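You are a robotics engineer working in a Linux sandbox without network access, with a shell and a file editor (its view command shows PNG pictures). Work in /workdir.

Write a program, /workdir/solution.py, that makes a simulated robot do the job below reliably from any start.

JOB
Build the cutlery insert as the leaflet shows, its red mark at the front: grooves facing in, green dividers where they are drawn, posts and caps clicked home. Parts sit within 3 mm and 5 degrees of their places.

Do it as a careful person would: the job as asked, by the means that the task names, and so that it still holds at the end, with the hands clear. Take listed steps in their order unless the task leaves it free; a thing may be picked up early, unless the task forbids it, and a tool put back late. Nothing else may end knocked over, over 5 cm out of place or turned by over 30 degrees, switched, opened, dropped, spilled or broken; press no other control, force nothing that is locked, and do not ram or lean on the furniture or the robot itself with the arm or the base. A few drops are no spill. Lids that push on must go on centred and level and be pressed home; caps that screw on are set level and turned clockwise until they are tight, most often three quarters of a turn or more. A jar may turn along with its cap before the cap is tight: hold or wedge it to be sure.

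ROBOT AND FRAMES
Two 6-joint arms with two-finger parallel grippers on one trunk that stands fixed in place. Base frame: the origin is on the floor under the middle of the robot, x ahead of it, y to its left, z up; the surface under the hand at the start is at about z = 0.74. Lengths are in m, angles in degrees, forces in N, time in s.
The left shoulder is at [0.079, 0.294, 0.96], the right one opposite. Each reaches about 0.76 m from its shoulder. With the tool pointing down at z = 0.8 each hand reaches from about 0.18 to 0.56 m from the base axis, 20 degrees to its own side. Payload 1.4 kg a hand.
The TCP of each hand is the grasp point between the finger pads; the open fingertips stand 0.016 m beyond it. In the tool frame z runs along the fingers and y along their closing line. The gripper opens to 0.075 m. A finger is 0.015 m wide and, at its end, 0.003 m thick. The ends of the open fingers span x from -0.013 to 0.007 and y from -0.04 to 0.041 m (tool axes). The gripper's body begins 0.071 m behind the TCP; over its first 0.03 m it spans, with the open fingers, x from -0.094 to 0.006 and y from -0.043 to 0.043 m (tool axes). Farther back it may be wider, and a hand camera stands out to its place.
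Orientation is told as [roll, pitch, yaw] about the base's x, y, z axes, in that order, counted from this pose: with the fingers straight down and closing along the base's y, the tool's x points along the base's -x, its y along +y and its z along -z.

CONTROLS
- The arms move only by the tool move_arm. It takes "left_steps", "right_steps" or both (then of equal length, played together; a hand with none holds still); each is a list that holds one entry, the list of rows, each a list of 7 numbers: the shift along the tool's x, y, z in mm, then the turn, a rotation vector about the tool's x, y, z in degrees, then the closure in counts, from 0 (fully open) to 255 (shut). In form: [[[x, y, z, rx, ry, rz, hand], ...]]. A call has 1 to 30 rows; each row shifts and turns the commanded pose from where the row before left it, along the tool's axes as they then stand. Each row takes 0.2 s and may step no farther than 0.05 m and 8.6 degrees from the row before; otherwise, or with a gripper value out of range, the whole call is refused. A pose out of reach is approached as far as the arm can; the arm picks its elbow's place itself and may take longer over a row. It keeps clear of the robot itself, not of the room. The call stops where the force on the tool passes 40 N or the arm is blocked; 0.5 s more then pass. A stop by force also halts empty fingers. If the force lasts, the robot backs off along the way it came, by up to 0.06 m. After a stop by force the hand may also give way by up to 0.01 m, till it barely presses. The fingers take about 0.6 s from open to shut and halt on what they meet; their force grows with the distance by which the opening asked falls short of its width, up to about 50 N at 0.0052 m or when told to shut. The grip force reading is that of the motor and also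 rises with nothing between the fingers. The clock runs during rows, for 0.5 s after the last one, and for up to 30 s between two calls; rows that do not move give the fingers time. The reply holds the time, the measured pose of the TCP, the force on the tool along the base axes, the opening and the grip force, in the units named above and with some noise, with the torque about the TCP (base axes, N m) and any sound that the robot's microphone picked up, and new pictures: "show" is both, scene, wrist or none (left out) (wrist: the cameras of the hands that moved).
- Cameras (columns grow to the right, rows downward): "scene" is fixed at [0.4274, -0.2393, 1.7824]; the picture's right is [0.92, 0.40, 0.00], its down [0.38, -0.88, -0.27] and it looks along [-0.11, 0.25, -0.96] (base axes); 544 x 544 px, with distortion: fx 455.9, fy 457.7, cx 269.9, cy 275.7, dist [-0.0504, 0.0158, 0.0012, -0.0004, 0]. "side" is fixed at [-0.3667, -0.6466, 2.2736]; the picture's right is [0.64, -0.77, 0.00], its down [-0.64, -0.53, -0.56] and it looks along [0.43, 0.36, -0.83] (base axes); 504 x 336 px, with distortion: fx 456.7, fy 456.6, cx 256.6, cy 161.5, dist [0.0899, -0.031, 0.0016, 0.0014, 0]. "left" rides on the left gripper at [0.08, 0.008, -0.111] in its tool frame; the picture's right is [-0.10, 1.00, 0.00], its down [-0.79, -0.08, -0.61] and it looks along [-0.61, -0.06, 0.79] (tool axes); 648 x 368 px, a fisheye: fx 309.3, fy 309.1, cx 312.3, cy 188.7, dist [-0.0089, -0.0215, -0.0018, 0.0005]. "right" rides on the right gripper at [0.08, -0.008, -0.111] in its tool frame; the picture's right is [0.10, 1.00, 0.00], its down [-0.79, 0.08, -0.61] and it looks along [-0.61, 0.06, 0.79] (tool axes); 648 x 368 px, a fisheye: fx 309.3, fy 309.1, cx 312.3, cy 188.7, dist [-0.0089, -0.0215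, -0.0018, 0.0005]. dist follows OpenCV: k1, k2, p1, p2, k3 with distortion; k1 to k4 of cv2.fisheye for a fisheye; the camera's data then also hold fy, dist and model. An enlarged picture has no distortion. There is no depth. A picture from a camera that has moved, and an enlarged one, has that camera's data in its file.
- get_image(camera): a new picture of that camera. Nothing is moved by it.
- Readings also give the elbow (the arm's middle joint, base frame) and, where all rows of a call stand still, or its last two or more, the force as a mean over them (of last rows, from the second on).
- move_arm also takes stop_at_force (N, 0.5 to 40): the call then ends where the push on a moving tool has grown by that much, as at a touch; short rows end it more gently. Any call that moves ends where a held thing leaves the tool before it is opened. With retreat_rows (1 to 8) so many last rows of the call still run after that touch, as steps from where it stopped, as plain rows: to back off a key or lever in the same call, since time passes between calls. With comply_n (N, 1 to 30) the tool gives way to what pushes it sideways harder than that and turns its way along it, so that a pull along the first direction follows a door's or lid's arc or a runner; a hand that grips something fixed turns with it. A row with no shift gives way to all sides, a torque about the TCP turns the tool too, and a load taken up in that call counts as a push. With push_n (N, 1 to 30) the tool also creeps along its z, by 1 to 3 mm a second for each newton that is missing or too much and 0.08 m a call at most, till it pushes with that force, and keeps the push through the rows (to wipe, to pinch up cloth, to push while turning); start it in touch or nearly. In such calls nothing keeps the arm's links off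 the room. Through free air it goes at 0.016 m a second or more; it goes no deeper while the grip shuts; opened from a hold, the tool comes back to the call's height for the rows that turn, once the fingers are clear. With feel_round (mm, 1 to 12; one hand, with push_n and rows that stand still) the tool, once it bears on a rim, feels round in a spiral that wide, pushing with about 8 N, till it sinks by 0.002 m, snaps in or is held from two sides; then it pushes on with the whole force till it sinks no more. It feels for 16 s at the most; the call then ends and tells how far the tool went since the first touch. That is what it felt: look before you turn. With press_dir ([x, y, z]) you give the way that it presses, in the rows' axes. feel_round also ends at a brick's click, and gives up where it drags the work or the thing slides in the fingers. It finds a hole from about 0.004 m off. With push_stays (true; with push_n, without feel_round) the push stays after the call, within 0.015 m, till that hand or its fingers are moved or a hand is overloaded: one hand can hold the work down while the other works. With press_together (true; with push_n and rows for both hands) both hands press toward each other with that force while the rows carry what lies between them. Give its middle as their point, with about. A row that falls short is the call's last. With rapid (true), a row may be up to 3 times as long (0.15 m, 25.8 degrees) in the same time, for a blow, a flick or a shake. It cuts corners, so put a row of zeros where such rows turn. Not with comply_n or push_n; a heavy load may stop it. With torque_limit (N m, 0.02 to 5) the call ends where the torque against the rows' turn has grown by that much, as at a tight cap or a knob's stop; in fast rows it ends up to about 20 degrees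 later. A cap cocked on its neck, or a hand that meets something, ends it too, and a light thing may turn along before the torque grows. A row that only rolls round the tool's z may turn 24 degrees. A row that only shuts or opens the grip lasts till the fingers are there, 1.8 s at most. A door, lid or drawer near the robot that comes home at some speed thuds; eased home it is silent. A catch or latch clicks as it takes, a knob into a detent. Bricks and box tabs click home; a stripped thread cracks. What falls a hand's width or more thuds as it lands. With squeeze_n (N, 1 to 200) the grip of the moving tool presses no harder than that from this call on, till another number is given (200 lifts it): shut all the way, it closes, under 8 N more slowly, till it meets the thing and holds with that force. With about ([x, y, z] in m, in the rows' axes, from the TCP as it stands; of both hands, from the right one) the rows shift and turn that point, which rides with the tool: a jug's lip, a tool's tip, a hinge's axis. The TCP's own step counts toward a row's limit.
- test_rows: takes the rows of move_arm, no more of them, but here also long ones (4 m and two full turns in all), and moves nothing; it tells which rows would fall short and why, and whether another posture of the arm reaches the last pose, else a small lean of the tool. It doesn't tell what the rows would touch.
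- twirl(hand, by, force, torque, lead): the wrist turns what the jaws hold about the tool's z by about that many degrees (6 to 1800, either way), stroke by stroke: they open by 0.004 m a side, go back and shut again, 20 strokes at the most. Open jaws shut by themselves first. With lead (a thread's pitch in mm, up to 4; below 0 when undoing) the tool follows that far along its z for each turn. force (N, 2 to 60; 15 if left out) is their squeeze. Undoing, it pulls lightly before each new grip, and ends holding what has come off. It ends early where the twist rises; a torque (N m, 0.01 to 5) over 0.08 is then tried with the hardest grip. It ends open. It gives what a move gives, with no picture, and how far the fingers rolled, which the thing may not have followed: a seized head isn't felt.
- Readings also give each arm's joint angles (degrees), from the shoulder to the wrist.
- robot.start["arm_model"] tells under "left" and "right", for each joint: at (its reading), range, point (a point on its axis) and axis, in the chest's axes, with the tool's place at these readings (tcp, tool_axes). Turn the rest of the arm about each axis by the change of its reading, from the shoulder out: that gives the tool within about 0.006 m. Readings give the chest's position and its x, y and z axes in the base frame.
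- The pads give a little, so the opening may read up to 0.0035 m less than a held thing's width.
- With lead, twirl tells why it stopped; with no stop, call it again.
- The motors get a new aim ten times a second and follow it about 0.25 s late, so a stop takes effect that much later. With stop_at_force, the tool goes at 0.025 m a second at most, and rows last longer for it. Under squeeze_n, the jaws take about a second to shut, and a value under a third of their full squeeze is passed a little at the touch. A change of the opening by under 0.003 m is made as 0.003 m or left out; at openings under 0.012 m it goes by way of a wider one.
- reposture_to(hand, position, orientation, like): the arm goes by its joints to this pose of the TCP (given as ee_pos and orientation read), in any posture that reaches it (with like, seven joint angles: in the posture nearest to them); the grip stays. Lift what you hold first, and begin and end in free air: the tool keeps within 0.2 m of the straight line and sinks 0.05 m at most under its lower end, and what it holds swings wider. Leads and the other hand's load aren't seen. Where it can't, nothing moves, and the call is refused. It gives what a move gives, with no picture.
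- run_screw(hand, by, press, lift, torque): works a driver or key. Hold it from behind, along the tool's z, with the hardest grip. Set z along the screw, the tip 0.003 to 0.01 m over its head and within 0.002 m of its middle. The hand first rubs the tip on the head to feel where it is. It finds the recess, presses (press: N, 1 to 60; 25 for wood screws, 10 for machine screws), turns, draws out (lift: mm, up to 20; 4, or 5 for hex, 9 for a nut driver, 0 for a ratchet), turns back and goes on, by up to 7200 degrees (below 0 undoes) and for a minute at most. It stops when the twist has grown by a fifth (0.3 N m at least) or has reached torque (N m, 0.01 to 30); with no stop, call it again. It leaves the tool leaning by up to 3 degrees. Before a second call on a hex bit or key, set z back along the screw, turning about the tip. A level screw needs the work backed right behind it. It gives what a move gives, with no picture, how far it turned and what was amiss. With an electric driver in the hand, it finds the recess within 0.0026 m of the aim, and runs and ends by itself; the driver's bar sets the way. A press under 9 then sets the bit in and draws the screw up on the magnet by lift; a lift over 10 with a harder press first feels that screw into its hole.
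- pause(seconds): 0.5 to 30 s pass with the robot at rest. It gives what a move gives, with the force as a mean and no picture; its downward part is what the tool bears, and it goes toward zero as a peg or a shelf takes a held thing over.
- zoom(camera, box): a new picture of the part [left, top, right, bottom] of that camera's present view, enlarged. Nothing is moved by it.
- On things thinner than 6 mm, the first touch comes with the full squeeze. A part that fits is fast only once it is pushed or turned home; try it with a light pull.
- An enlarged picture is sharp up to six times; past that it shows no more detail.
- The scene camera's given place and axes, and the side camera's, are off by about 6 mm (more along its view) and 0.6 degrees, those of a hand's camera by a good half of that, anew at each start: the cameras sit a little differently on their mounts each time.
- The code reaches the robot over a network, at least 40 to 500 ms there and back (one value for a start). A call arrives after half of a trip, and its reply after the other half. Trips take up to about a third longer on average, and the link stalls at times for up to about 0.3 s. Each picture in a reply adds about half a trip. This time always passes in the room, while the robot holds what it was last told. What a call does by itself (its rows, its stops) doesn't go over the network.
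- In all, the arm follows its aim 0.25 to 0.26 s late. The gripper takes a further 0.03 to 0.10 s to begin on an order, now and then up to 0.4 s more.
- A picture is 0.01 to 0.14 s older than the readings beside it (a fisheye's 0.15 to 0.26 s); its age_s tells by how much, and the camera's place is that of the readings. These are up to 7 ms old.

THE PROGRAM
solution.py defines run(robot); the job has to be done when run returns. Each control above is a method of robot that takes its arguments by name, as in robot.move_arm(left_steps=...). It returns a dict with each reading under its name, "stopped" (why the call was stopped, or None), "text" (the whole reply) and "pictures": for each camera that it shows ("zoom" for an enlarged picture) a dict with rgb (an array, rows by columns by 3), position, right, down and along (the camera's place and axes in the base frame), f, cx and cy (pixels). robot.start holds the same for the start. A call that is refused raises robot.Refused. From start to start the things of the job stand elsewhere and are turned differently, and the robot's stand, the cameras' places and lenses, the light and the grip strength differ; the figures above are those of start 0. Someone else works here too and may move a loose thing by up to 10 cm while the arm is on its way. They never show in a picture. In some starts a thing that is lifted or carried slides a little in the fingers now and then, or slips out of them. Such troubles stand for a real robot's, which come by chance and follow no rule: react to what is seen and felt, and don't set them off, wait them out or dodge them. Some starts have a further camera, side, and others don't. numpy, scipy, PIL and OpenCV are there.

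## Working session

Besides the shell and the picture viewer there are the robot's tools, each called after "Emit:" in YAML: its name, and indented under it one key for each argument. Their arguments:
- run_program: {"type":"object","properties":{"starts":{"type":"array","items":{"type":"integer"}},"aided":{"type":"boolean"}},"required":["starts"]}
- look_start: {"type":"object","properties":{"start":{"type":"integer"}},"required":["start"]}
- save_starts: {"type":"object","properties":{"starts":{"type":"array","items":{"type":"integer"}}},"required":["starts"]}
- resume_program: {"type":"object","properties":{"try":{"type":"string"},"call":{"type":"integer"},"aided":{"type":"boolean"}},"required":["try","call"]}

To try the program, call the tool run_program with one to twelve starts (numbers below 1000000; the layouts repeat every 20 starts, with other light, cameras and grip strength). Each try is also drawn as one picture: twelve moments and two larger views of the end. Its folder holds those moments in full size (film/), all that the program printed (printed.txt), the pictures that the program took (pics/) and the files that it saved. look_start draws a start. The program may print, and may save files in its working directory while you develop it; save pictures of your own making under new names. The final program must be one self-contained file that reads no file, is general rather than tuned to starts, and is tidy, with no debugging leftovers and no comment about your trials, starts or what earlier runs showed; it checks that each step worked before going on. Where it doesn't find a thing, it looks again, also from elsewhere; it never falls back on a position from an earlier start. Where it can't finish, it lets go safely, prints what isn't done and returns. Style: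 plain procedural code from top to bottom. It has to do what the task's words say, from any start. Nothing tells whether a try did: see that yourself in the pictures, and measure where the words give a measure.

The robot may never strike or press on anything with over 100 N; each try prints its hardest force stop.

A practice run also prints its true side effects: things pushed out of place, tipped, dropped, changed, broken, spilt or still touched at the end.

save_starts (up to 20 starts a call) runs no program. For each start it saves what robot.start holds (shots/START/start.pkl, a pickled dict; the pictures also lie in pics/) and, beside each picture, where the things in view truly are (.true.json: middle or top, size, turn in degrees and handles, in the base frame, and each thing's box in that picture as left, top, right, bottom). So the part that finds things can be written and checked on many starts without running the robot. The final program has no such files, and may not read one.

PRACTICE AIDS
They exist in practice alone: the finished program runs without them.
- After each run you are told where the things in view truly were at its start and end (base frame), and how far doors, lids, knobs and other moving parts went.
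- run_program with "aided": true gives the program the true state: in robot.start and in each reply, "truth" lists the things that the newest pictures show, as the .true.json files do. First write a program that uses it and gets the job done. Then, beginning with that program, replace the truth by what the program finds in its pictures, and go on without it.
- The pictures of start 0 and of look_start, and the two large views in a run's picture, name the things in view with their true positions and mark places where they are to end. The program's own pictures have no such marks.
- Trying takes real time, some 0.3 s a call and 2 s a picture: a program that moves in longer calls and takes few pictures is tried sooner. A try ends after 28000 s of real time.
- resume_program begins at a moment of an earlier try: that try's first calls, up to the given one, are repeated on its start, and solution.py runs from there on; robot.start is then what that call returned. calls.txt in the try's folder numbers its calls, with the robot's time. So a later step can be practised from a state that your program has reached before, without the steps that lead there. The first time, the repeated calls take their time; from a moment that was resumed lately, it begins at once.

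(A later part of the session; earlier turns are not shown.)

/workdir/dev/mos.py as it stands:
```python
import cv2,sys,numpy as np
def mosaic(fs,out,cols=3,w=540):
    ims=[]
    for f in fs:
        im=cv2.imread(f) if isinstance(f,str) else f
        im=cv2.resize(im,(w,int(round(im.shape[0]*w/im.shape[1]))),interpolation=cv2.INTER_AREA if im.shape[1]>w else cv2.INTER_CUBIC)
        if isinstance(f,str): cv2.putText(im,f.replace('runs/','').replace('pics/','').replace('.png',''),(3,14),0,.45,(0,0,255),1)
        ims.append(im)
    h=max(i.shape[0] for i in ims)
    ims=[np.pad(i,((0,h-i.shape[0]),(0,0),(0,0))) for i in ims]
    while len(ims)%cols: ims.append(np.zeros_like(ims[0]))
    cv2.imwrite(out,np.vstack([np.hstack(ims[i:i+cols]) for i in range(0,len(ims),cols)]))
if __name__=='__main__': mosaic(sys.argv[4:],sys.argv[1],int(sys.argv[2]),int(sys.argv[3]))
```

Emit:
run_program:
  starts: [93,94,95,96,97,98,99,100,101,102,103,104]

```text
start 93: the program ran to its end; ended at 948 s after 769 calls; force stops 0; side effects: none; picture: runs/039_start93/film.png
truly, at the start (base frame, m): long dark wall middle [0.42, 0.362, 0.777], turned 0.0 degrees; short dark wall middle [0.39, 0.28, 0.777], turned 0.0 degrees; long dark wall middle [0.42, 0.321, 0.777], turned 0.0 degrees; short dark wall middle [0.39, 0.239, 0.777], turned 0.0 degrees; pale long divider middle [0.39, -0.28, 0.777], turned 0.0 degrees; pale long divider middle [0.39, -0.321, 0.777], turned 0.0 degrees; pale long divider middle [0.39, -0.362, 0.777], turned 0.0 degrees; green cross divider middle [0.28, -0.212, 0.777], turned -90.0 degrees; green cross divider middle [0.325, -0.212, 0.777], turned -90.0 degrees; green cross divider middle [0.37, -0.212, 0.777], turned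 -90.0 degrees; green cross divider middle [0.415, -0.212, 0.777], turned -90.0 degrees; green cross divider middle [0.46, -0.212, 0.777], turned -90.0 degrees; slotted corner post middle [0.285, 0.192, 0.786], turned -90.0 degrees; black post cap middle [0.56, 0.105, 0.758], turned -90.0 degrees; slotted corner post middle [0.347, 0.192, 0.786], turned -90.0 degrees; black post cap middle [0.56, 0.035, 0.758], turned -90.0 degrees
truly, at the end (base frame, m): long dark wall middle [0.281, 0.0, 0.787], turned -90.0 degrees; short dark wall middle [0.389, 0.138, 0.787], turned 180.0 degrees; long dark wall middle [0.498, -0.001, 0.787], turned 90.0 degrees; short dark wall middle [0.389, -0.138, 0.787], turned 0.0 degrees; pale long divider middle [0.389, 0.068, 0.787], turned 0.0 degrees; pale long divider middle [0.389, -0.001, 0.787], turned 0.0 degrees; pale long divider middle [0.389, -0.069, 0.787], turned 0.0 degrees; green cross divider middle [0.441, 0.103, 0.787], turned -91.0 degrees; green cross divider middle [0.441, -0.035, 0.787], turned -90.0 degrees; green cross divider middle [0.389, 0.034, 0.787], turned -90.0 degrees; green cross divider middle [0.337, 0.103, 0.787], turned -90.0 degrees; green cross divider middle [0.337, -0.104, 0.787], turned -90.0 degrees; slotted corner post middle [0.497, -0.138, 0.786], turned -90.0 degrees; black post cap middle [0.498, 0.138, 0.819], turned -91.0 degrees; slotted corner post middle [0.498, 0.138, 0.786], turned -90.0 degrees; black post cap middle [0.282, 0.138, 0.819], turned -86.0 degrees

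start 94: the program ran to its end; ended at 1665 s after 1013 calls; force stops 0; side effects: none; picture: runs/039_start94/film.png
truly, at the start (base frame, m): long dark wall middle [0.52, 0.412, 0.777], turned 0.0 degrees; short dark wall middle [0.49, 0.33, 0.777], turned 0.0 degrees; long dark wall middle [0.52, 0.371, 0.777], turned 0.0 degrees; short dark wall middle [0.49, 0.289, 0.777], turned 0.0 degrees; pale long divider middle [0.49, -0.23, 0.777], turned 0.0 degrees; pale long divider middle [0.49, -0.271, 0.777], turned 0.0 degrees; pale long divider middle [0.49, -0.312, 0.777], turned 0.0 degrees; green cross divider middle [0.38, -0.162, 0.777], turned -90.0 degrees; green cross divider middle [0.425, -0.162, 0.777], turned -90.0 degrees; green cross divider middle [0.47, -0.162, 0.777], turned -90.0 degrees; green cross divider middle [0.515, -0.162, 0.777], turned -90.0 degrees; green cross divider middle [0.56, -0.162, 0.777], turned -90.0 degrees; slotted corner post middle [0.385, 0.242, 0.786], turned -90.0 degrees; black post cap middle [0.665, 0.215, 0.758], turned -75.0 degrees; slotted corner post middle [0.447, 0.242, 0.786], turned -90.0 degrees; black post cap middle [0.66, 0.085, 0.758], turned -90.0 degrees
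truly, at the end (base frame, m): long dark wall middle [0.381, 0.05, 0.787], turned -90.0 degrees; short dark wall middle [0.49, 0.188, 0.787], turned -180.0 degrees; long dark wall middle [0.598, 0.05, 0.787], turned 90.0 degrees; short dark wall middle [0.489, -0.088, 0.787], turned 0.0 degrees; pale long divider middle [0.49, 0.119, 0.787], turned 0.0 degrees; pale long divider middle [0.489, 0.05, 0.787], turned 0.0 degrees; pale long divider middle [0.489, -0.019, 0.787], turned 0.0 degrees; green cross divider middle [0.541, 0.154, 0.787], turned -90.0 degrees; green cross divider middle [0.438, 0.154, 0.787], turned -90.0 degrees; green cross divider middle [0.541, 0.016, 0.787], turned -90.0 degrees; green cross divider middle [0.489, 0.085, 0.787], turned -90.0 degrees; green cross divider middle [0.437, -0.054, 0.787], turned -90.0 degrees; slotted corner post middle [0.597, -0.088, 0.786], turned -90.0 degrees; black post cap middle [0.597, 0.188, 0.819], turned 16.0 degrees; slotted corner post middle [0.381, -0.088, 0.786], turned -89.0 degrees; black post cap middle [0.381, 0.188, 0.819], turned -88.0 degrees

start 95: the program ran to its end; ended at 1086 s after 878 calls; force stops 0; side effects: none; picture: runs/039_start95/film.png
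truly, at the start (base frame, m): long dark wall middle [0.47, 0.412, 0.777], turned 0.0 degrees; short dark wall middle [0.44, 0.33, 0.777], turned 0.0 degrees; long dark wall middle [0.47, 0.371, 0.777], turned 0.0 degrees; short dark wall middle [0.44, 0.289, 0.777], turned 0.0 degrees; pale long divider middle [0.44, -0.23, 0.777], turned 0.0 degrees; pale long divider middle [0.44, -0.271, 0.777], turned 0.0 degrees; pale long divider middle [0.44, -0.312, 0.777], turned 0.0 degrees; green cross divider middle [0.33, -0.162, 0.777], turned -90.0 degrees; green cross divider middle [0.375, -0.162, 0.777], turned -90.0 degrees; green cross divider middle [0.42, -0.162, 0.777], turned -90.0 degrees; green cross divider middle [0.465, -0.162, 0.777], turned -90.0 degrees; green cross divider middle [0.51, -0.162, 0.777], turned -90.0 degrees; slotted corner post middle [0.335, 0.242, 0.786], turned -90.0 degrees; black post cap middle [0.627, 0.196, 0.758], turned 171.0 degrees; slotted corner post middle [0.397, 0.242, 0.786], turned -90.0 degrees; black post cap middle [0.61, 0.085, 0.758], turned -90.0 degrees
truly, at the end (base frame, m): long dark wall middle [0.331, 0.051, 0.787], turned -90.0 degrees; short dark wall middle [0.439, 0.189, 0.787], turned 180.0 degrees; long dark wall middle [0.548, 0.051, 0.787], turned 90.0 degrees; short dark wall middle [0.439, -0.088, 0.787], turned 0.0 degrees; pale long divider middle [0.439, 0.12, 0.787], turned 0.0 degrees; pale long divider middle [0.439, 0.051, 0.787], turned 0.0 degrees; pale long divider middle [0.439, -0.018, 0.787], turned 0.0 degrees; green cross divider middle [0.491, 0.154, 0.787], turned -90.0 degrees; green cross divider middle [0.491, 0.017, 0.787], turned -90.0 degrees; green cross divider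 middle [0.439, 0.086, 0.787], turned -90.0 degrees; green cross divider middle [0.387, 0.155, 0.787], turned -90.0 degrees; green cross divider middle [0.387, -0.052, 0.787], turned -90.0 degrees; slotted corner post middle [0.331, -0.088, 0.786], turned -91.0 degrees; black post cap middle [0.331, 0.188, 0.819], turned 66.0 degrees; slotted corner post middle [0.547, -0.088, 0.786], turned -89.0 degrees; black post cap middle [0.547, 0.188, 0.819], turned 74.0 degrees

start 96: the program ran to its end; ended at 1517 s after 1054 calls; force stops 0; side effects: none; picture: runs/039_start96/film.png
truly, at the start (base frame, m): long dark wall middle [0.57, 0.362, 0.777], turned 0.0 degrees; short dark wall middle [0.54, 0.28, 0.777], turned 0.0 degrees; long dark wall middle [0.57, 0.321, 0.777], turned 0.0 degrees; short dark wall middle [0.54, 0.239, 0.777], turned 0.0 degrees; pale long divider middle [0.54, -0.28, 0.777], turned 0.0 degrees; pale long divider middle [0.54, -0.321, 0.777], turned 0.0 degrees; pale long divider middle [0.54, -0.362, 0.777], turned 0.0 degrees; green cross divider middle [0.43, -0.212, 0.777], turned -90.0 degrees; green cross divider middle [0.475, -0.212, 0.777], turned -90.0 degrees; green cross divider middle [0.52, -0.212, 0.777], turned -90.0 degrees; green cross divider middle [0.565, -0.212, 0.777], turned -90.0 degrees; green cross divider middle [0.61, -0.212, 0.777], turned -90.0 degrees; slotted corner post middle [0.435, 0.192, 0.786], turned -90.0 degrees; black post cap middle [0.71, 0.105, 0.758], turned -90.0 degrees; slotted corner post middle [0.497, 0.192, 0.786], turned -90.0 degrees; black post cap middle [0.694, 0.054, 0.758], turned 51.0 degrees
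truly, at the end (base frame, m): long dark wall middle [0.431, 0.0, 0.787], turned -90.0 degrees; short dark wall middle [0.54, -0.138, 0.787], turned 0.0 degrees; long dark wall middle [0.648, 0.0, 0.787], turned 90.0 degrees; short dark wall middle [0.54, 0.139, 0.787], turned 180.0 degrees; pale long divider middle [0.539, 0.069, 0.787], turned 0.0 degrees; pale long divider middle [0.539, 0.0, 0.787], turned 0.0 degrees; pale long divider middle [0.54, -0.069, 0.787], turned 0.0 degrees; green cross divider middle [0.592, 0.104, 0.787], turned -91.0 degrees; green cross divider middle [0.488, -0.104, 0.787], turned -90.0 degrees; green cross divider middle [0.591, -0.034, 0.787], turned -90.0 degrees; green cross divider middle [0.539, 0.035, 0.787], turned -90.0 degrees; green cross divider middle [0.488, 0.104, 0.787], turned -90.0 degrees; slotted corner post middle [0.648, -0.138, 0.786], turned 180.0 degrees; black post cap middle [0.648, 0.138, 0.819], turned -93.0 degrees; slotted corner post middle [0.432, -0.138, 0.786], turned -90.0 degrees; black post cap middle [0.432, 0.138, 0.818], turned 94.0 degrees

start 97: the program ran to its end; ended at 1119 s after 850 calls; force stops 0; side effects: none; picture: runs/039_start97/film.png
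truly, at the start (base frame, m): long dark wall middle [0.42, 0.412, 0.777], turned 0.0 degrees; short dark wall middle [0.39, 0.33, 0.777], turned 0.0 degrees; long dark wall middle [0.42, 0.371, 0.777], turned 0.0 degrees; short dark wall middle [0.39, 0.289, 0.777], turned 0.0 degrees; pale long divider middle [0.39, -0.23, 0.777], turned 0.0 degrees; pale long divider middle [0.39, -0.271, 0.777], turned 0.0 degrees; pale long divider middle [0.39, -0.312, 0.777], turned 0.0 degrees; green cross divider middle [0.28, -0.162, 0.777], turned -90.0 degrees; green cross divider middle [0.325, -0.162, 0.777], turned -90.0 degrees; green cross divider middle [0.37, -0.162, 0.777], turned -90.0 degrees; green cross divider middle [0.415, -0.162, 0.777], turned -90.0 degrees; green cross divider middle [0.46, -0.162, 0.777], turned -90.0 degrees; slotted corner post middle [0.285, 0.242, 0.786], turned -90.0 degrees; black post cap middle [0.548, 0.173, 0.758], turned 91.0 degrees; slotted corner post middle [0.347, 0.242, 0.786], turned -90.0 degrees; black post cap middle [0.56, 0.085, 0.758], turned -90.0 degrees
truly, at the end (base frame, m): long dark wall middle [0.281, 0.05, 0.787], turned -90.0 degrees; short dark wall middle [0.389, 0.189, 0.787], turned -180.0 degrees; long dark wall middle [0.498, 0.051, 0.787], turned 90.0 degrees; short dark wall middle [0.389, -0.088, 0.787], turned 0.0 degrees; pale long divider middle [0.389, 0.12, 0.787], turned 0.0 degrees; pale long divider middle [0.389, -0.019, 0.787], turned 0.0 degrees; pale long divider middle [0.389, 0.051, 0.787], turned 0.0 degrees; green cross divider middle [0.441, 0.155, 0.787], turned -90.0 degrees; green cross divider middle [0.441, 0.016, 0.787], turned -90.0 degrees; green cross divider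 middle [0.389, 0.085, 0.787], turned -90.0 degrees; green cross divider middle [0.337, 0.154, 0.787], turned -90.0 degrees; green cross divider middle [0.337, -0.054, 0.787], turned -90.0 degrees; slotted corner post middle [0.497, -0.088, 0.786], turned -2.0 degrees; black post cap middle [0.497, 0.188, 0.819], turned 89.0 degrees; slotted corner post middle [0.497, 0.188, 0.786], turned -90.0 degrees; black post cap middle [0.281, -0.088, 0.819], turned -91.0 degrees

start 98: the program ran to its end; ended at 1175 s after 921 calls; force stops 0; side effects: none; picture: runs/039_start98/film.png
truly, at the start (base frame, m): long dark wall middle [0.47, 0.412, 0.777], turned 0.0 degrees; short dark wall middle [0.44, 0.33, 0.777], turned 0.0 degrees; long dark wall middle [0.47, 0.371, 0.777], turned 0.0 degrees; short dark wall middle [0.44, 0.289, 0.777], turned 0.0 degrees; pale long divider middle [0.44, -0.23, 0.777], turned 0.0 degrees; pale long divider middle [0.44, -0.271, 0.777], turned 0.0 degrees; pale long divider middle [0.44, -0.312, 0.777], turned 0.0 degrees; green cross divider middle [0.33, -0.162, 0.777], turned -90.0 degrees; green cross divider middle [0.375, -0.162, 0.777], turned -90.0 degrees; green cross divider middle [0.42, -0.162, 0.777], turned -90.0 degrees; green cross divider middle [0.465, -0.162, 0.777], turned -90.0 degrees; green cross divider middle [0.51, -0.162, 0.777], turned -90.0 degrees; slotted corner post middle [0.335, 0.242, 0.786], turned -90.0 degrees; black post cap middle [0.61, 0.155, 0.758], turned -90.0 degrees; slotted corner post middle [0.397, 0.242, 0.786], turned -90.0 degrees; black post cap middle [0.61, 0.085, 0.758], turned -90.0 degrees
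truly, at the end (base frame, m): long dark wall middle [0.331, 0.051, 0.787], turned -90.0 degrees; short dark wall middle [0.439, 0.189, 0.787], turned -180.0 degrees; long dark wall middle [0.547, 0.051, 0.787], turned 90.0 degrees; short dark wall middle [0.439, -0.088, 0.787], turned 0.0 degrees; pale long divider middle [0.439, 0.12, 0.787], turned 0.0 degrees; pale long divider middle [0.439, 0.051, 0.787], turned 0.0 degrees; pale long divider middle [0.439, -0.018, 0.787], turned 0.0 degrees; green cross divider middle [0.491, 0.154, 0.787], turned -90.0 degrees; green cross divider middle [0.491, 0.017, 0.787], turned -90.0 degrees; green cross divider middle [0.439, 0.086, 0.787], turned -90.0 degrees; green cross divider middle [0.387, 0.155, 0.787], turned -90.0 degrees; green cross divider middle [0.386, -0.053, 0.787], turned -90.0 degrees; slotted corner post middle [0.331, -0.088, 0.786], turned -90.0 degrees; black post cap middle [0.547, 0.188, 0.819], turned -90.0 degrees; slotted corner post middle [0.547, -0.088, 0.786], turned -90.0 degrees; black post cap middle [0.331, 0.188, 0.819], turned -91.0 degrees

start 99: the program ran to its end; ended at 1434 s after 972 calls; force stops 0; side effects: none; picture: runs/039_start99/film.png
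truly, at the start (base frame, m): long dark wall middle [0.52, 0.412, 0.777], turned 0.0 degrees; short dark wall middle [0.49, 0.33, 0.777], turned 0.0 degrees; long dark wall middle [0.52, 0.371, 0.777], turned 0.0 degrees; short dark wall middle [0.49, 0.289, 0.777], turned 0.0 degrees; pale long divider middle [0.49, -0.23, 0.777], turned 0.0 degrees; pale long divider middle [0.49, -0.271, 0.777], turned 0.0 degrees; pale long divider middle [0.49, -0.312, 0.777], turned 0.0 degrees; green cross divider middle [0.38, -0.162, 0.777], turned -90.0 degrees; green cross divider middle [0.425, -0.162, 0.777], turned -90.0 degrees; green cross divider middle [0.47, -0.162, 0.777], turned -90.0 degrees; green cross divider middle [0.515, -0.162, 0.777], turned -90.0 degrees; green cross divider middle [0.56, -0.162, 0.777], turned -90.0 degrees; slotted corner post middle [0.385, 0.242, 0.786], turned -90.0 degrees; black post cap middle [0.651, 0.141, 0.758], turned -36.0 degrees; slotted corner post middle [0.447, 0.242, 0.786], turned -90.0 degrees; black post cap middle [0.66, 0.085, 0.758], turned -90.0 degrees
truly, at the end (base frame, m): long dark wall middle [0.381, 0.051, 0.787], turned -90.0 degrees; short dark wall middle [0.489, 0.189, 0.787], turned 180.0 degrees; long dark wall middle [0.598, 0.051, 0.787], turned 90.0 degrees; short dark wall middle [0.489, -0.088, 0.787], turned 0.0 degrees; pale long divider middle [0.488, 0.12, 0.787], turned 0.0 degrees; pale long divider middle [0.488, 0.051, 0.787], turned 0.0 degrees; pale long divider middle [0.488, -0.018, 0.787], turned 0.0 degrees; green cross divider middle [0.541, 0.155, 0.787], turned -90.0 degrees; green cross divider middle [0.436, 0.154, 0.787], turned -90.0 degrees; green cross divider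 middle [0.541, 0.016, 0.787], turned -90.0 degrees; green cross divider middle [0.488, 0.085, 0.787], turned -90.0 degrees; green cross divider middle [0.436, -0.053, 0.787], turned -90.0 degrees; slotted corner post middle [0.597, -0.087, 0.786], turned -91.0 degrees; black post cap middle [0.381, 0.189, 0.819], turned -37.0 degrees; slotted corner post middle [0.381, -0.087, 0.786], turned -89.0 degrees; black post cap middle [0.381, -0.087, 0.819], turned -92.0 degrees

start 100: the program ran to its end; ended at 1111 s after 764 calls; force stops 0; side effects: none; picture: runs/039_start100/film.png
truly, at the start (base frame, m): long dark wall middle [0.42, 0.362, 0.777], turned 0.0 degrees; short dark wall middle [0.39, 0.28, 0.777], turned 0.0 degrees; long dark wall middle [0.42, 0.321, 0.777], turned 0.0 degrees; short dark wall middle [0.39, 0.239, 0.777], turned 0.0 degrees; pale long divider middle [0.39, -0.28, 0.777], turned 0.0 degrees; pale long divider middle [0.39, -0.321, 0.777], turned 0.0 degrees; pale long divider middle [0.39, -0.362, 0.777], turned 0.0 degrees; green cross divider middle [0.28, -0.212, 0.777], turned -90.0 degrees; green cross divider middle [0.325, -0.212, 0.777], turned -90.0 degrees; green cross divider middle [0.37, -0.212, 0.777], turned -90.0 degrees; green cross divider middle [0.415, -0.212, 0.777], turned -90.0 degrees; green cross divider middle [0.46, -0.212, 0.777], turned -90.0 degrees; slotted corner post middle [0.285, 0.192, 0.786], turned -90.0 degrees; black post cap middle [0.55, 0.128, 0.758], turned -60.0 degrees; slotted corner post middle [0.347, 0.192, 0.786], turned -90.0 degrees; black post cap middle [0.555, 0.017, 0.758], turned -69.0 degrees
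truly, at the end (base frame, m): long dark wall middle [0.281, 0.0, 0.787], turned -90.0 degrees; short dark wall middle [0.389, 0.139, 0.787], turned 180.0 degrees; long dark wall middle [0.497, 0.0, 0.787], turned 90.0 degrees; short dark wall middle [0.389, -0.138, 0.787], turned 0.0 degrees; pale long divider middle [0.389, 0.069, 0.787], turned 0.0 degrees; pale long divider middle [0.39, 0.0, 0.787], turned 0.0 degrees; pale long divider middle [0.388, -0.069, 0.787], turned 0.0 degrees; green cross divider middle [0.441, 0.104, 0.787], turned -90.0 degrees; green cross divider middle [0.441, -0.034, 0.787], turned -90.0 degrees; green cross divider middle [0.389, 0.034, 0.787], turned -90.0 degrees; green cross divider middle [0.337, 0.105, 0.787], turned -90.0 degrees; green cross divider middle [0.336, -0.104, 0.787], turned -90.0 degrees; slotted corner post middle [0.497, -0.138, 0.786], turned -91.0 degrees; black post cap middle [0.497, 0.138, 0.819], turned -59.0 degrees; slotted corner post middle [0.497, 0.138, 0.786], turned -90.0 degrees; black post cap middle [0.281, 0.138, 0.819], turned -69.0 degrees

start 101: the program ran to its end; ended at 1711 s after 1118 calls; force stops 0; side effects: none; picture: runs/039_start101/film.png
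truly, at the start (base frame, m): long dark wall middle [0.47, 0.362, 0.777], turned 0.0 degrees; short dark wall middle [0.44, 0.28, 0.777], turned 0.0 degrees; long dark wall middle [0.47, 0.321, 0.777], turned 0.0 degrees; short dark wall middle [0.44, 0.239, 0.777], turned 0.0 degrees; pale long divider middle [0.44, -0.28, 0.777], turned 0.0 degrees; pale long divider middle [0.44, -0.321, 0.777], turned 0.0 degrees; pale long divider middle [0.44, -0.362, 0.777], turned 0.0 degrees; green cross divider middle [0.33, -0.212, 0.777], turned -90.0 degrees; green cross divider middle [0.375, -0.212, 0.777], turned -90.0 degrees; green cross divider middle [0.42, -0.212, 0.777], turned -90.0 degrees; green cross divider middle [0.465, -0.212, 0.777], turned -90.0 degrees; green cross divider middle [0.51, -0.212, 0.777], turned -90.0 degrees; slotted corner post middle [0.335, 0.192, 0.786], turned -90.0 degrees; black post cap middle [0.616, 0.126, 0.758], turned 135.0 degrees; slotted corner post middle [0.397, 0.192, 0.786], turned -90.0 degrees; black post cap middle [0.61, 0.035, 0.758], turned -90.0 degrees
truly, at the end (base frame, m): long dark wall middle [0.332, 0.001, 0.787], turned -90.0 degrees; short dark wall middle [0.44, 0.139, 0.787], turned -180.0 degrees; long dark wall middle [0.549, 0.002, 0.787], turned 90.0 degrees; short dark wall middle [0.441, -0.137, 0.787], turned 0.0 degrees; pale long divider middle [0.44, 0.07, 0.787], turned 0.0 degrees; pale long divider middle [0.44, 0.002, 0.787], turned 0.0 degrees; pale long divider middle [0.44, -0.068, 0.787], turned 0.0 degrees; green cross divider middle [0.492, -0.032, 0.787], turned -90.0 degrees; green cross divider middle [0.439, 0.036, 0.787], turned -90.0 degrees; green cross divider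 middle [0.492, 0.105, 0.787], turned -90.0 degrees; green cross divider middle [0.387, 0.105, 0.787], turned -90.0 degrees; green cross divider middle [0.389, -0.103, 0.787], turned -90.0 degrees; slotted corner post middle [0.549, -0.137, 0.786], turned 180.0 degrees; black post cap middle [0.548, 0.139, 0.819], turned -90.0 degrees; slotted corner post middle [0.333, -0.137, 0.786], turned -89.0 degrees; black post cap middle [0.332, 0.139, 0.819], turned 36.0 degrees

start 102: the program ran to its end; ended at 1060 s after 876 calls; force stops 0; side effects: none; picture: runs/039_start102/film.png
truly, at the start (base frame, m): long dark wall middle [0.47, 0.412, 0.777], turned 0.0 degrees; short dark wall middle [0.44, 0.33, 0.777], turned 0.0 degrees; long dark wall middle [0.47, 0.371, 0.777], turned 0.0 degrees; short dark wall middle [0.44, 0.289, 0.777], turned 0.0 degrees; pale long divider middle [0.44, -0.23, 0.777], turned 0.0 degrees; pale long divider middle [0.44, -0.271, 0.777], turned 0.0 degrees; pale long divider middle [0.44, -0.312, 0.777], turned 0.0 degrees; green cross divider middle [0.33, -0.162, 0.777], turned -90.0 degrees; green cross divider middle [0.375, -0.162, 0.777], turned -90.0 degrees; green cross divider middle [0.42, -0.162, 0.777], turned -90.0 degrees; green cross divider middle [0.465, -0.162, 0.777], turned -90.0 degrees; green cross divider middle [0.51, -0.162, 0.777], turned -90.0 degrees; slotted corner post middle [0.335, 0.242, 0.786], turned -90.0 degrees; black post cap middle [0.61, 0.194, 0.758], turned -74.0 degrees; slotted corner post middle [0.397, 0.242, 0.786], turned -90.0 degrees; black post cap middle [0.61, 0.085, 0.758], turned -90.0 degrees
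truly, at the end (base frame, m): long dark wall middle [0.331, 0.05, 0.787], turned -90.0 degrees; short dark wall middle [0.439, 0.188, 0.787], turned -180.0 degrees; long dark wall middle [0.547, 0.051, 0.787], turned 90.0 degrees; short dark wall middle [0.439, -0.088, 0.787], turned 0.0 degrees; pale long divider middle [0.439, 0.12, 0.787], turned 0.0 degrees; pale long divider middle [0.439, 0.051, 0.787], turned 0.0 degrees; pale long divider middle [0.44, -0.019, 0.787], turned 0.0 degrees; green cross divider middle [0.491, 0.154, 0.787], turned -90.0 degrees; green cross divider middle [0.491, 0.017, 0.787], turned -89.0 degrees; green cross divider middle [0.439, 0.086, 0.787], turned -90.0 degrees; green cross divider middle [0.387, 0.154, 0.787], turned -90.0 degrees; green cross divider middle [0.388, -0.054, 0.787], turned -90.0 degrees; slotted corner post middle [0.332, -0.088, 0.786], turned -89.0 degrees; black post cap middle [0.331, 0.188, 0.819], turned -73.0 degrees; slotted corner post middle [0.548, -0.088, 0.786], turned -90.0 degrees; black post cap middle [0.332, -0.088, 0.819], turned 18.0 degrees

start 103: the program ran to its end; ended at 1265 s after 907 calls; force stops 0; side effects: none; picture: runs/039_start103/film.png
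truly, at the start (base frame, m): long dark wall middle [0.47, 0.362, 0.777], turned 0.0 degrees; short dark wall middle [0.44, 0.28, 0.777], turned 0.0 degrees; long dark wall middle [0.47, 0.321, 0.777], turned 0.0 degrees; short dark wall middle [0.44, 0.239, 0.777], turned 0.0 degrees; pale long divider middle [0.44, -0.28, 0.777], turned 0.0 degrees; pale long divider middle [0.44, -0.321, 0.777], turned 0.0 degrees; pale long divider middle [0.44, -0.362, 0.777], turned 0.0 degrees; green cross divider middle [0.33, -0.212, 0.777], turned -90.0 degrees; green cross divider middle [0.375, -0.212, 0.777], turned -90.0 degrees; green cross divider middle [0.42, -0.212, 0.777], turned -90.0 degrees; green cross divider middle [0.465, -0.212, 0.777], turned -90.0 degrees; green cross divider middle [0.51, -0.212, 0.777], turned -90.0 degrees; slotted corner post middle [0.335, 0.192, 0.786], turned -90.0 degrees; black post cap middle [0.62, 0.166, 0.758], turned 162.0 degrees; slotted corner post middle [0.397, 0.192, 0.786], turned -90.0 degrees; black post cap middle [0.61, 0.035, 0.758], turned -90.0 degrees
truly, at the end (base frame, m): long dark wall middle [0.331, -0.001, 0.787], turned -90.0 degrees; short dark wall middle [0.439, 0.138, 0.787], turned -180.0 degrees; long dark wall middle [0.547, 0.0, 0.787], turned 90.0 degrees; short dark wall middle [0.439, -0.138, 0.787], turned 0.0 degrees; pale long divider middle [0.439, 0.068, 0.787], turned 0.0 degrees; pale long divider middle [0.439, 0.0, 0.787], turned 0.0 degrees; pale long divider middle [0.439, -0.069, 0.787], turned 0.0 degrees; green cross divider middle [0.491, -0.034, 0.787], turned -90.0 degrees; green cross divider middle [0.44, 0.034, 0.787], turned -90.0 degrees; green cross divider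 middle [0.491, 0.103, 0.787], turned -90.0 degrees; green cross divider middle [0.387, 0.103, 0.787], turned 91.0 degrees; green cross divider middle [0.387, -0.104, 0.787], turned -90.0 degrees; slotted corner post middle [0.547, -0.138, 0.786], turned -180.0 degrees; black post cap middle [0.331, 0.138, 0.819], turned 165.0 degrees; slotted corner post middle [0.331, -0.138, 0.786], turned -90.0 degrees; black post cap middle [0.547, 0.138, 0.818], turned -91.0 degrees

start 104: the program ran to its end; ended at 1162 s after 866 calls; force stops 0; side effects: none; picture: runs/039_start104/film.png
truly, at the start (base frame, m): long dark wall middle [0.47, 0.362, 0.777], turned 0.0 degrees; short dark wall middle [0.44, 0.28, 0.777], turned 0.0 degrees; long dark wall middle [0.47, 0.321, 0.777], turned 0.0 degrees; short dark wall middle [0.44, 0.239, 0.777], turned 0.0 degrees; pale long divider middle [0.44, -0.28, 0.777], turned 0.0 degrees; pale long divider middle [0.44, -0.321, 0.777], turned 0.0 degrees; pale long divider middle [0.44, -0.362, 0.777], turned 0.0 degrees; green cross divider middle [0.33, -0.212, 0.777], turned -90.0 degrees; green cross divider middle [0.375, -0.212, 0.777], turned -90.0 degrees; green cross divider middle [0.42, -0.212, 0.777], turned -90.0 degrees; green cross divider middle [0.465, -0.212, 0.777], turned -90.0 degrees; green cross divider middle [0.51, -0.212, 0.777], turned -90.0 degrees; slotted corner post middle [0.335, 0.192, 0.786], turned -90.0 degrees; black post cap middle [0.613, 0.151, 0.758], turned -23.0 degrees; slotted corner post middle [0.397, 0.192, 0.786], turned -90.0 degrees; black post cap middle [0.61, 0.035, 0.758], turned -90.0 degrees
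truly, at the end (base frame, m): long dark wall middle [0.331, 0.001, 0.787], turned -90.0 degrees; short dark wall middle [0.439, 0.138, 0.787], turned 180.0 degrees; long dark wall middle [0.547, 0.001, 0.787], turned 90.0 degrees; short dark wall middle [0.439, -0.138, 0.787], turned 0.0 degrees; pale long divider middle [0.439, 0.069, 0.787], turned 0.0 degrees; pale long divider middle [0.439, 0.0, 0.787], turned 0.0 degrees; pale long divider middle [0.439, -0.069, 0.787], turned 0.0 degrees; green cross divider middle [0.491, -0.034, 0.787], turned -90.0 degrees; green cross divider middle [0.439, 0.035, 0.787], turned -90.0 degrees; green cross divider middle [0.491, 0.103, 0.787], turned -90.0 degrees; green cross divider middle [0.386, 0.104, 0.787], turned -90.0 degrees; green cross divider middle [0.387, -0.103, 0.787], turned -90.0 degrees; slotted corner post middle [0.547, -0.138, 0.786], turned -180.0 degrees; black post cap middle [0.331, -0.138, 0.819], turned -112.0 degrees; slotted corner post middle [0.331, -0.138, 0.786], turned -90.0 degrees; black post cap middle [0.547, 0.138, 0.819], turned -92.0 degrees
```

```bash
cd /workdir; python3 dev/st.py 39 9 | cut -c1-150; grep -l Stopped runs/039_*/printed.txt
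```

```text
039_start100 calls 764 nudges 184 p32 p20 p32 p32 c26 c32 c20 c26
     n478 [826] green divider right 0.0 w 6.0 to[52.-34.5]: shift [ 1.7 -0.2  6.7  0.   0.1  0.4] 0.67
     n508 green divider right 0.0 w 6.0 to[52.-34.5]: 2 landings
039_start101 calls 1118 nudges 275 p20 p26 p20 p32 c26 c20 c26 c26
     n109 ! trouble the cap is not where it was
     n118 ! found cap 3 0.82 [158. 93. 6.] [ 0. -0.04 1. ]
     n130 travel left lacking 1
     n143 travel left lacking 2
     n223 post right 0.3 w 26.0 to[108.-138.]: 2 landings
     n326 post left 0.2 w 26.0 to[-108.-138.]: 2 landings
     n379 [735] long wall left 0.0 w 10.0 to[-65.35.]: shift [ 1.   0.2  5.5  0.3 -0.2 -0.2] 0.64
     n447 [850] long wall left 0.0 w 10.0 to[-108.0.]: shift [ 1.4  0.1  5.7  0.2 -0.4 -0.2] 0.58
     n535 [997] short wall left 0.0 w 10.0 to[0.138.]: shift [ 0.2  0.   3.6 -0.2 -0.5  0.2] 0.68
039_start102 calls 876 nudges 228 p26 p20 p20 p32 c20 c32 c26 c32
     n94 travel left lacking 0
     n109 travel left lacking 1
     n842 travel left lacking 0
039_start103 calls 907 nudges 237 p20 p26 p26 p26 c20 c26 c32 c32
     n90 travel left lacking 1
     n836 travel right lacking 2
     n877 [1506] weak kit 0.00
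039_start104 calls 866 nudges 195 p20 p26 p26 p26 c20 c20 c20 c20
     n730 green divider right 0.0 w 6.0 to[-52.-103.5]: 2 landings
039_start93 calls 769 nudges 181 p26 p26 p20 p32 c32 c20 c31 c26
     n36 [71] post left 0.0 w 26.0 to[-108.-138.]: shift [ 4.4  0.2 12.5  0.1 -4.7 -0.5] 0.63
     n513 [889] green divider right 0.0 w 6.0 to[0.34.5]: shift [ 0.7  0.1  3.8 -0.5 -0.5 -0.3] 0.70
     n570 green divider right 0.1 w 6.0 to[-52.103.5]: 2 landings
     n717 touch cap right [ 38. 15. 119. 40. 90. -1.] [0. 0. 0.]
039_start94 calls 1013 nudges 264 p32 p20 p20 p32 c20 c20 c20 c32
     n66 travel left lacking 1
     n78 travel left lacking 3
     n90 travel right lacking 2
     n804 [1378] cap right 1.0 w 28.0 to[108.-138.]: shift [-0.  -0.7 -2.1 -1.9  8.6  2. ] 0.45
     n804 [1379] cap right 1.0 w 28.0 to[108.-138.]: shift [-3.5  0.3  6.  -0.4  1.9  0.1] 0.48
     n817 cap right 1.0 w 28.0 to[108.-138.]: 2 landings
     n935 cap left 0.5 w 28.0 to[108.138.]: 6 landings
039_start95 calls 878 nudges 199 p32 p32 p20 p26 c32 c20 c20 c20
     n100 travel left lacking 3
     n114 travel left lacking 3
     n143 post left 3.3 w 26.0 to[108.-138.]: the arm was blocked; the command ['heard: snap']
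     n336 [638] short wall left 0.7 w 10.0 to[0.-138.]: shift [12.6  0.  16.4 -0.1  0.1  0.3] 0.52
     n465 [857] pale divider right 0.4 w 10.0 to[0.0.]: shift [ 1.9  0.1  4.4 -0.1  2.4  0. ] 0.68
     n578 green divider right 0.0 w 6.0 to[-52.-103.5]: 2 landings
     n813 travel left lacking 0
039_start96 calls 1054 nudges 239 p26 p32 p32 p32 c32 c26 c20
     n51 touch cap left [ 19. 75. 56. -1. 91. -86.] [21.54 4.49 -4.58]
     n79 travel left lacking 2
     n93 touch cap left [ 24. 72. 56. 5. 80. -95.] [ 5.63 -21.27 -5.27]
     n133 touch cap right [ 23. 76. 57. -11. 78. -96.] [14.83 16.25 -3.8 ]
     n276 post left 1.5 w 26.0 to[108.138.]: the arm was blocked; the command []
     n282 touch post left [15. 54. 67. 17. 89. 3.] [ 0. 0. -1.]
     n292 post left 1.5 w 26.0 to[108.138.]: the arm was blocked; the command []
     n295 post left 1.5 w 26.0 to[108.138.]: the arm was blocked; the command []
     n301 touch post left [15. 54. 67. 17. 89. 4.] [ 0. 0. -1.]
039_start97 calls 850 nudges 220 p26 p31 p24 p37 c26 c20 c24 c26
     n77 post left 1.4 w 26.0 to[108.-138.]: 2 landings
     n122 touch post left [15. 49. 66. 57. 90. -2.] [ 0. 0. -1.]
     n178 touch post right [ 44. 23. 110. 43. 91. 1.] [ 0. 0. -1.]
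     n225 touch post left [ 29. 8. 129. 35. 90. -2.] [ 0. 0. -1.]
     n294 [516] long wall left 0.0 w 10.0 to[-108.0.]: shift [ 1.4  0.1  6.   0.4 -0.3 -0.3] 0.56
     n445 pale divider right 0.0 w 10.0 to[0.0.]: the held thing left the tool; th []
     n455 ! found pale divider 3 0.67 [ -0. -321. 25.] [-0. 0. 1.]
     n799 touch cap right [ 46. 21. 111. 42. 91. 3.] [0. 0. 0.]
039_start98 calls 921 nudges 249 p26 p26 p26 p26 c24 c26 c26 c32
     n98 travel left lacking 0
     n652 green divider right 1.5 w 6.0 to[52.-34.5]: 2 landings
     n800 touch cap right [22. 51. 65. 40. 88. -2.] [0. 0. 0.]
     n898 [1552] weak kit 0.00
039_start99 calls 972 nudges 258 p26 p20 p26 p26 c26 c32 c20 c26
     n100 travel right lacking 1
     n174 post left 6.4 w 26.0 to[108.-138.]: 2 landings
     n225 post left 0.4 w 26.0 to[108.138.]: 2 landings
     n403 long wall left 0.0 w 10.0 to[-108.0.]: 2 landings
     n666 green divider right 0.0 w 6.0 to[-52.-103.5]: 2 landings
```

```bash
cd /workdir; python3 dev/show.py 39_96 255 330 -k note,call | cut -c1-190 | grep -v "^n[0-9]* zoom" | head -70
```

```text
n269 hover [ 0.26 -0.24 -2.77 -0.13 -0.34 -0.24] [ 17.  60.  61.  21. 101.  17.]
n270 landed 2.4 [ 0.37 -0.13  2.58 -0.24 -0.68 -0.23] [-1.4, 0.2, -0.1]
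n271 landed 6.0 [ 1.5  -0.32  6.2  -0.31 -0.94 -0.23] [-3.7, 1.7, 0.4]
n273 seen in 4.7 [ 0.64 -0.47  4.85 -0.43 -0.67 -0.43]
n274 pressed 20 4 False [6.0, -1.8, 0.0] [-0.1  0.2  0.1 -0.4 -0.   0.1]
n275 pressed 26 4 False [-1.8, 0.9, 0.9] [-0.   0.1  0.5 -1.   0.  -0. ]
n276 move_arm stopped in row 7 (left hand): the arm was blocked; the commanded pose is now the measured one ['stopped in row 7 (left hand): the arm was blocked; the commanded pose is now the
n278 pressed 32 5 False [0.9, 0.5, 2.1] [-0.1 -0.3  1.7 -2.3  0.2 -0. ]
n278 seated [-0.93 -0.87 -1.78 -0.36  0.3  -0.59] [0.9, 0.5, 2.1]
n282 put post [0.11 0.22 1.3  0.04 0.18 0.21]
n282 touch post left [15. 54. 67. 17. 89.  3.] [ 0.  0. -1.]
n290 stud 6.5 [-0.14  0.95  1.58  0.57 -0.27  0.22]
n291 pressed 24 4 False [1.4, -0.6, 0.0] [ 0.1 -0.1  0.2 -0.5 -0.1 -0.1]
n292 move_arm stopped in row 8 (left hand): the arm was blocked; the commanded pose is now the measured one ['stopped in row 8 (left hand): the arm was blocked; the commanded pose is now the
n294 pressed 31 5 False [-0.7, -0.3, 1.1] [ 0.1  0.   0.8 -2.5  0.1 -0.1]
n295 move_arm stopped in row 9 (left hand): the arm was blocked; the commanded pose is now the measured one ['stopped in row 9 (left hand): the arm was blocked; the commanded pose is now the
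n297 pressed 37 6 False [0.2, -0.8, 1.2] [ 0.1 -0.4  1.8 -3.7  0.2 -0.1]
n301 put post [-0.12 -0.97  1.51 -0.05 -0.02 -1.22]
n301 touch post left [15. 54. 67. 17. 89.  4.] [ 0.  0. -1.]
n309 stud 6.5 [-0.    0.61  2.79  0.37 -0.31  0.29]
n310 move_arm stopped in row 8 (left hand): the arm was blocked; the commanded pose is now the measured one ['heard: snap', 'stopped in row 8 (left hand): the arm was blocked; the commanded 
n312 pressed 32 6 True [-1.1, 1.3, 0.2] [-0.1 -0.   0.4 -0.4  0.3 -0.2]
n316 put post [-0.16 -0.85  0.43 -0.01  0.04 -1.31]
n316 checkpoint 316 calls+zooms
n316 carry post left 1.4 lean 0 w 26.0 grip [ 0.    5.39 33.31] [-90. -40.   0.] to [-108. -138.]
n323 gripped 25.1 [ 2.86  0.33  3.24 -0.02 -0.15 -0.24]
```

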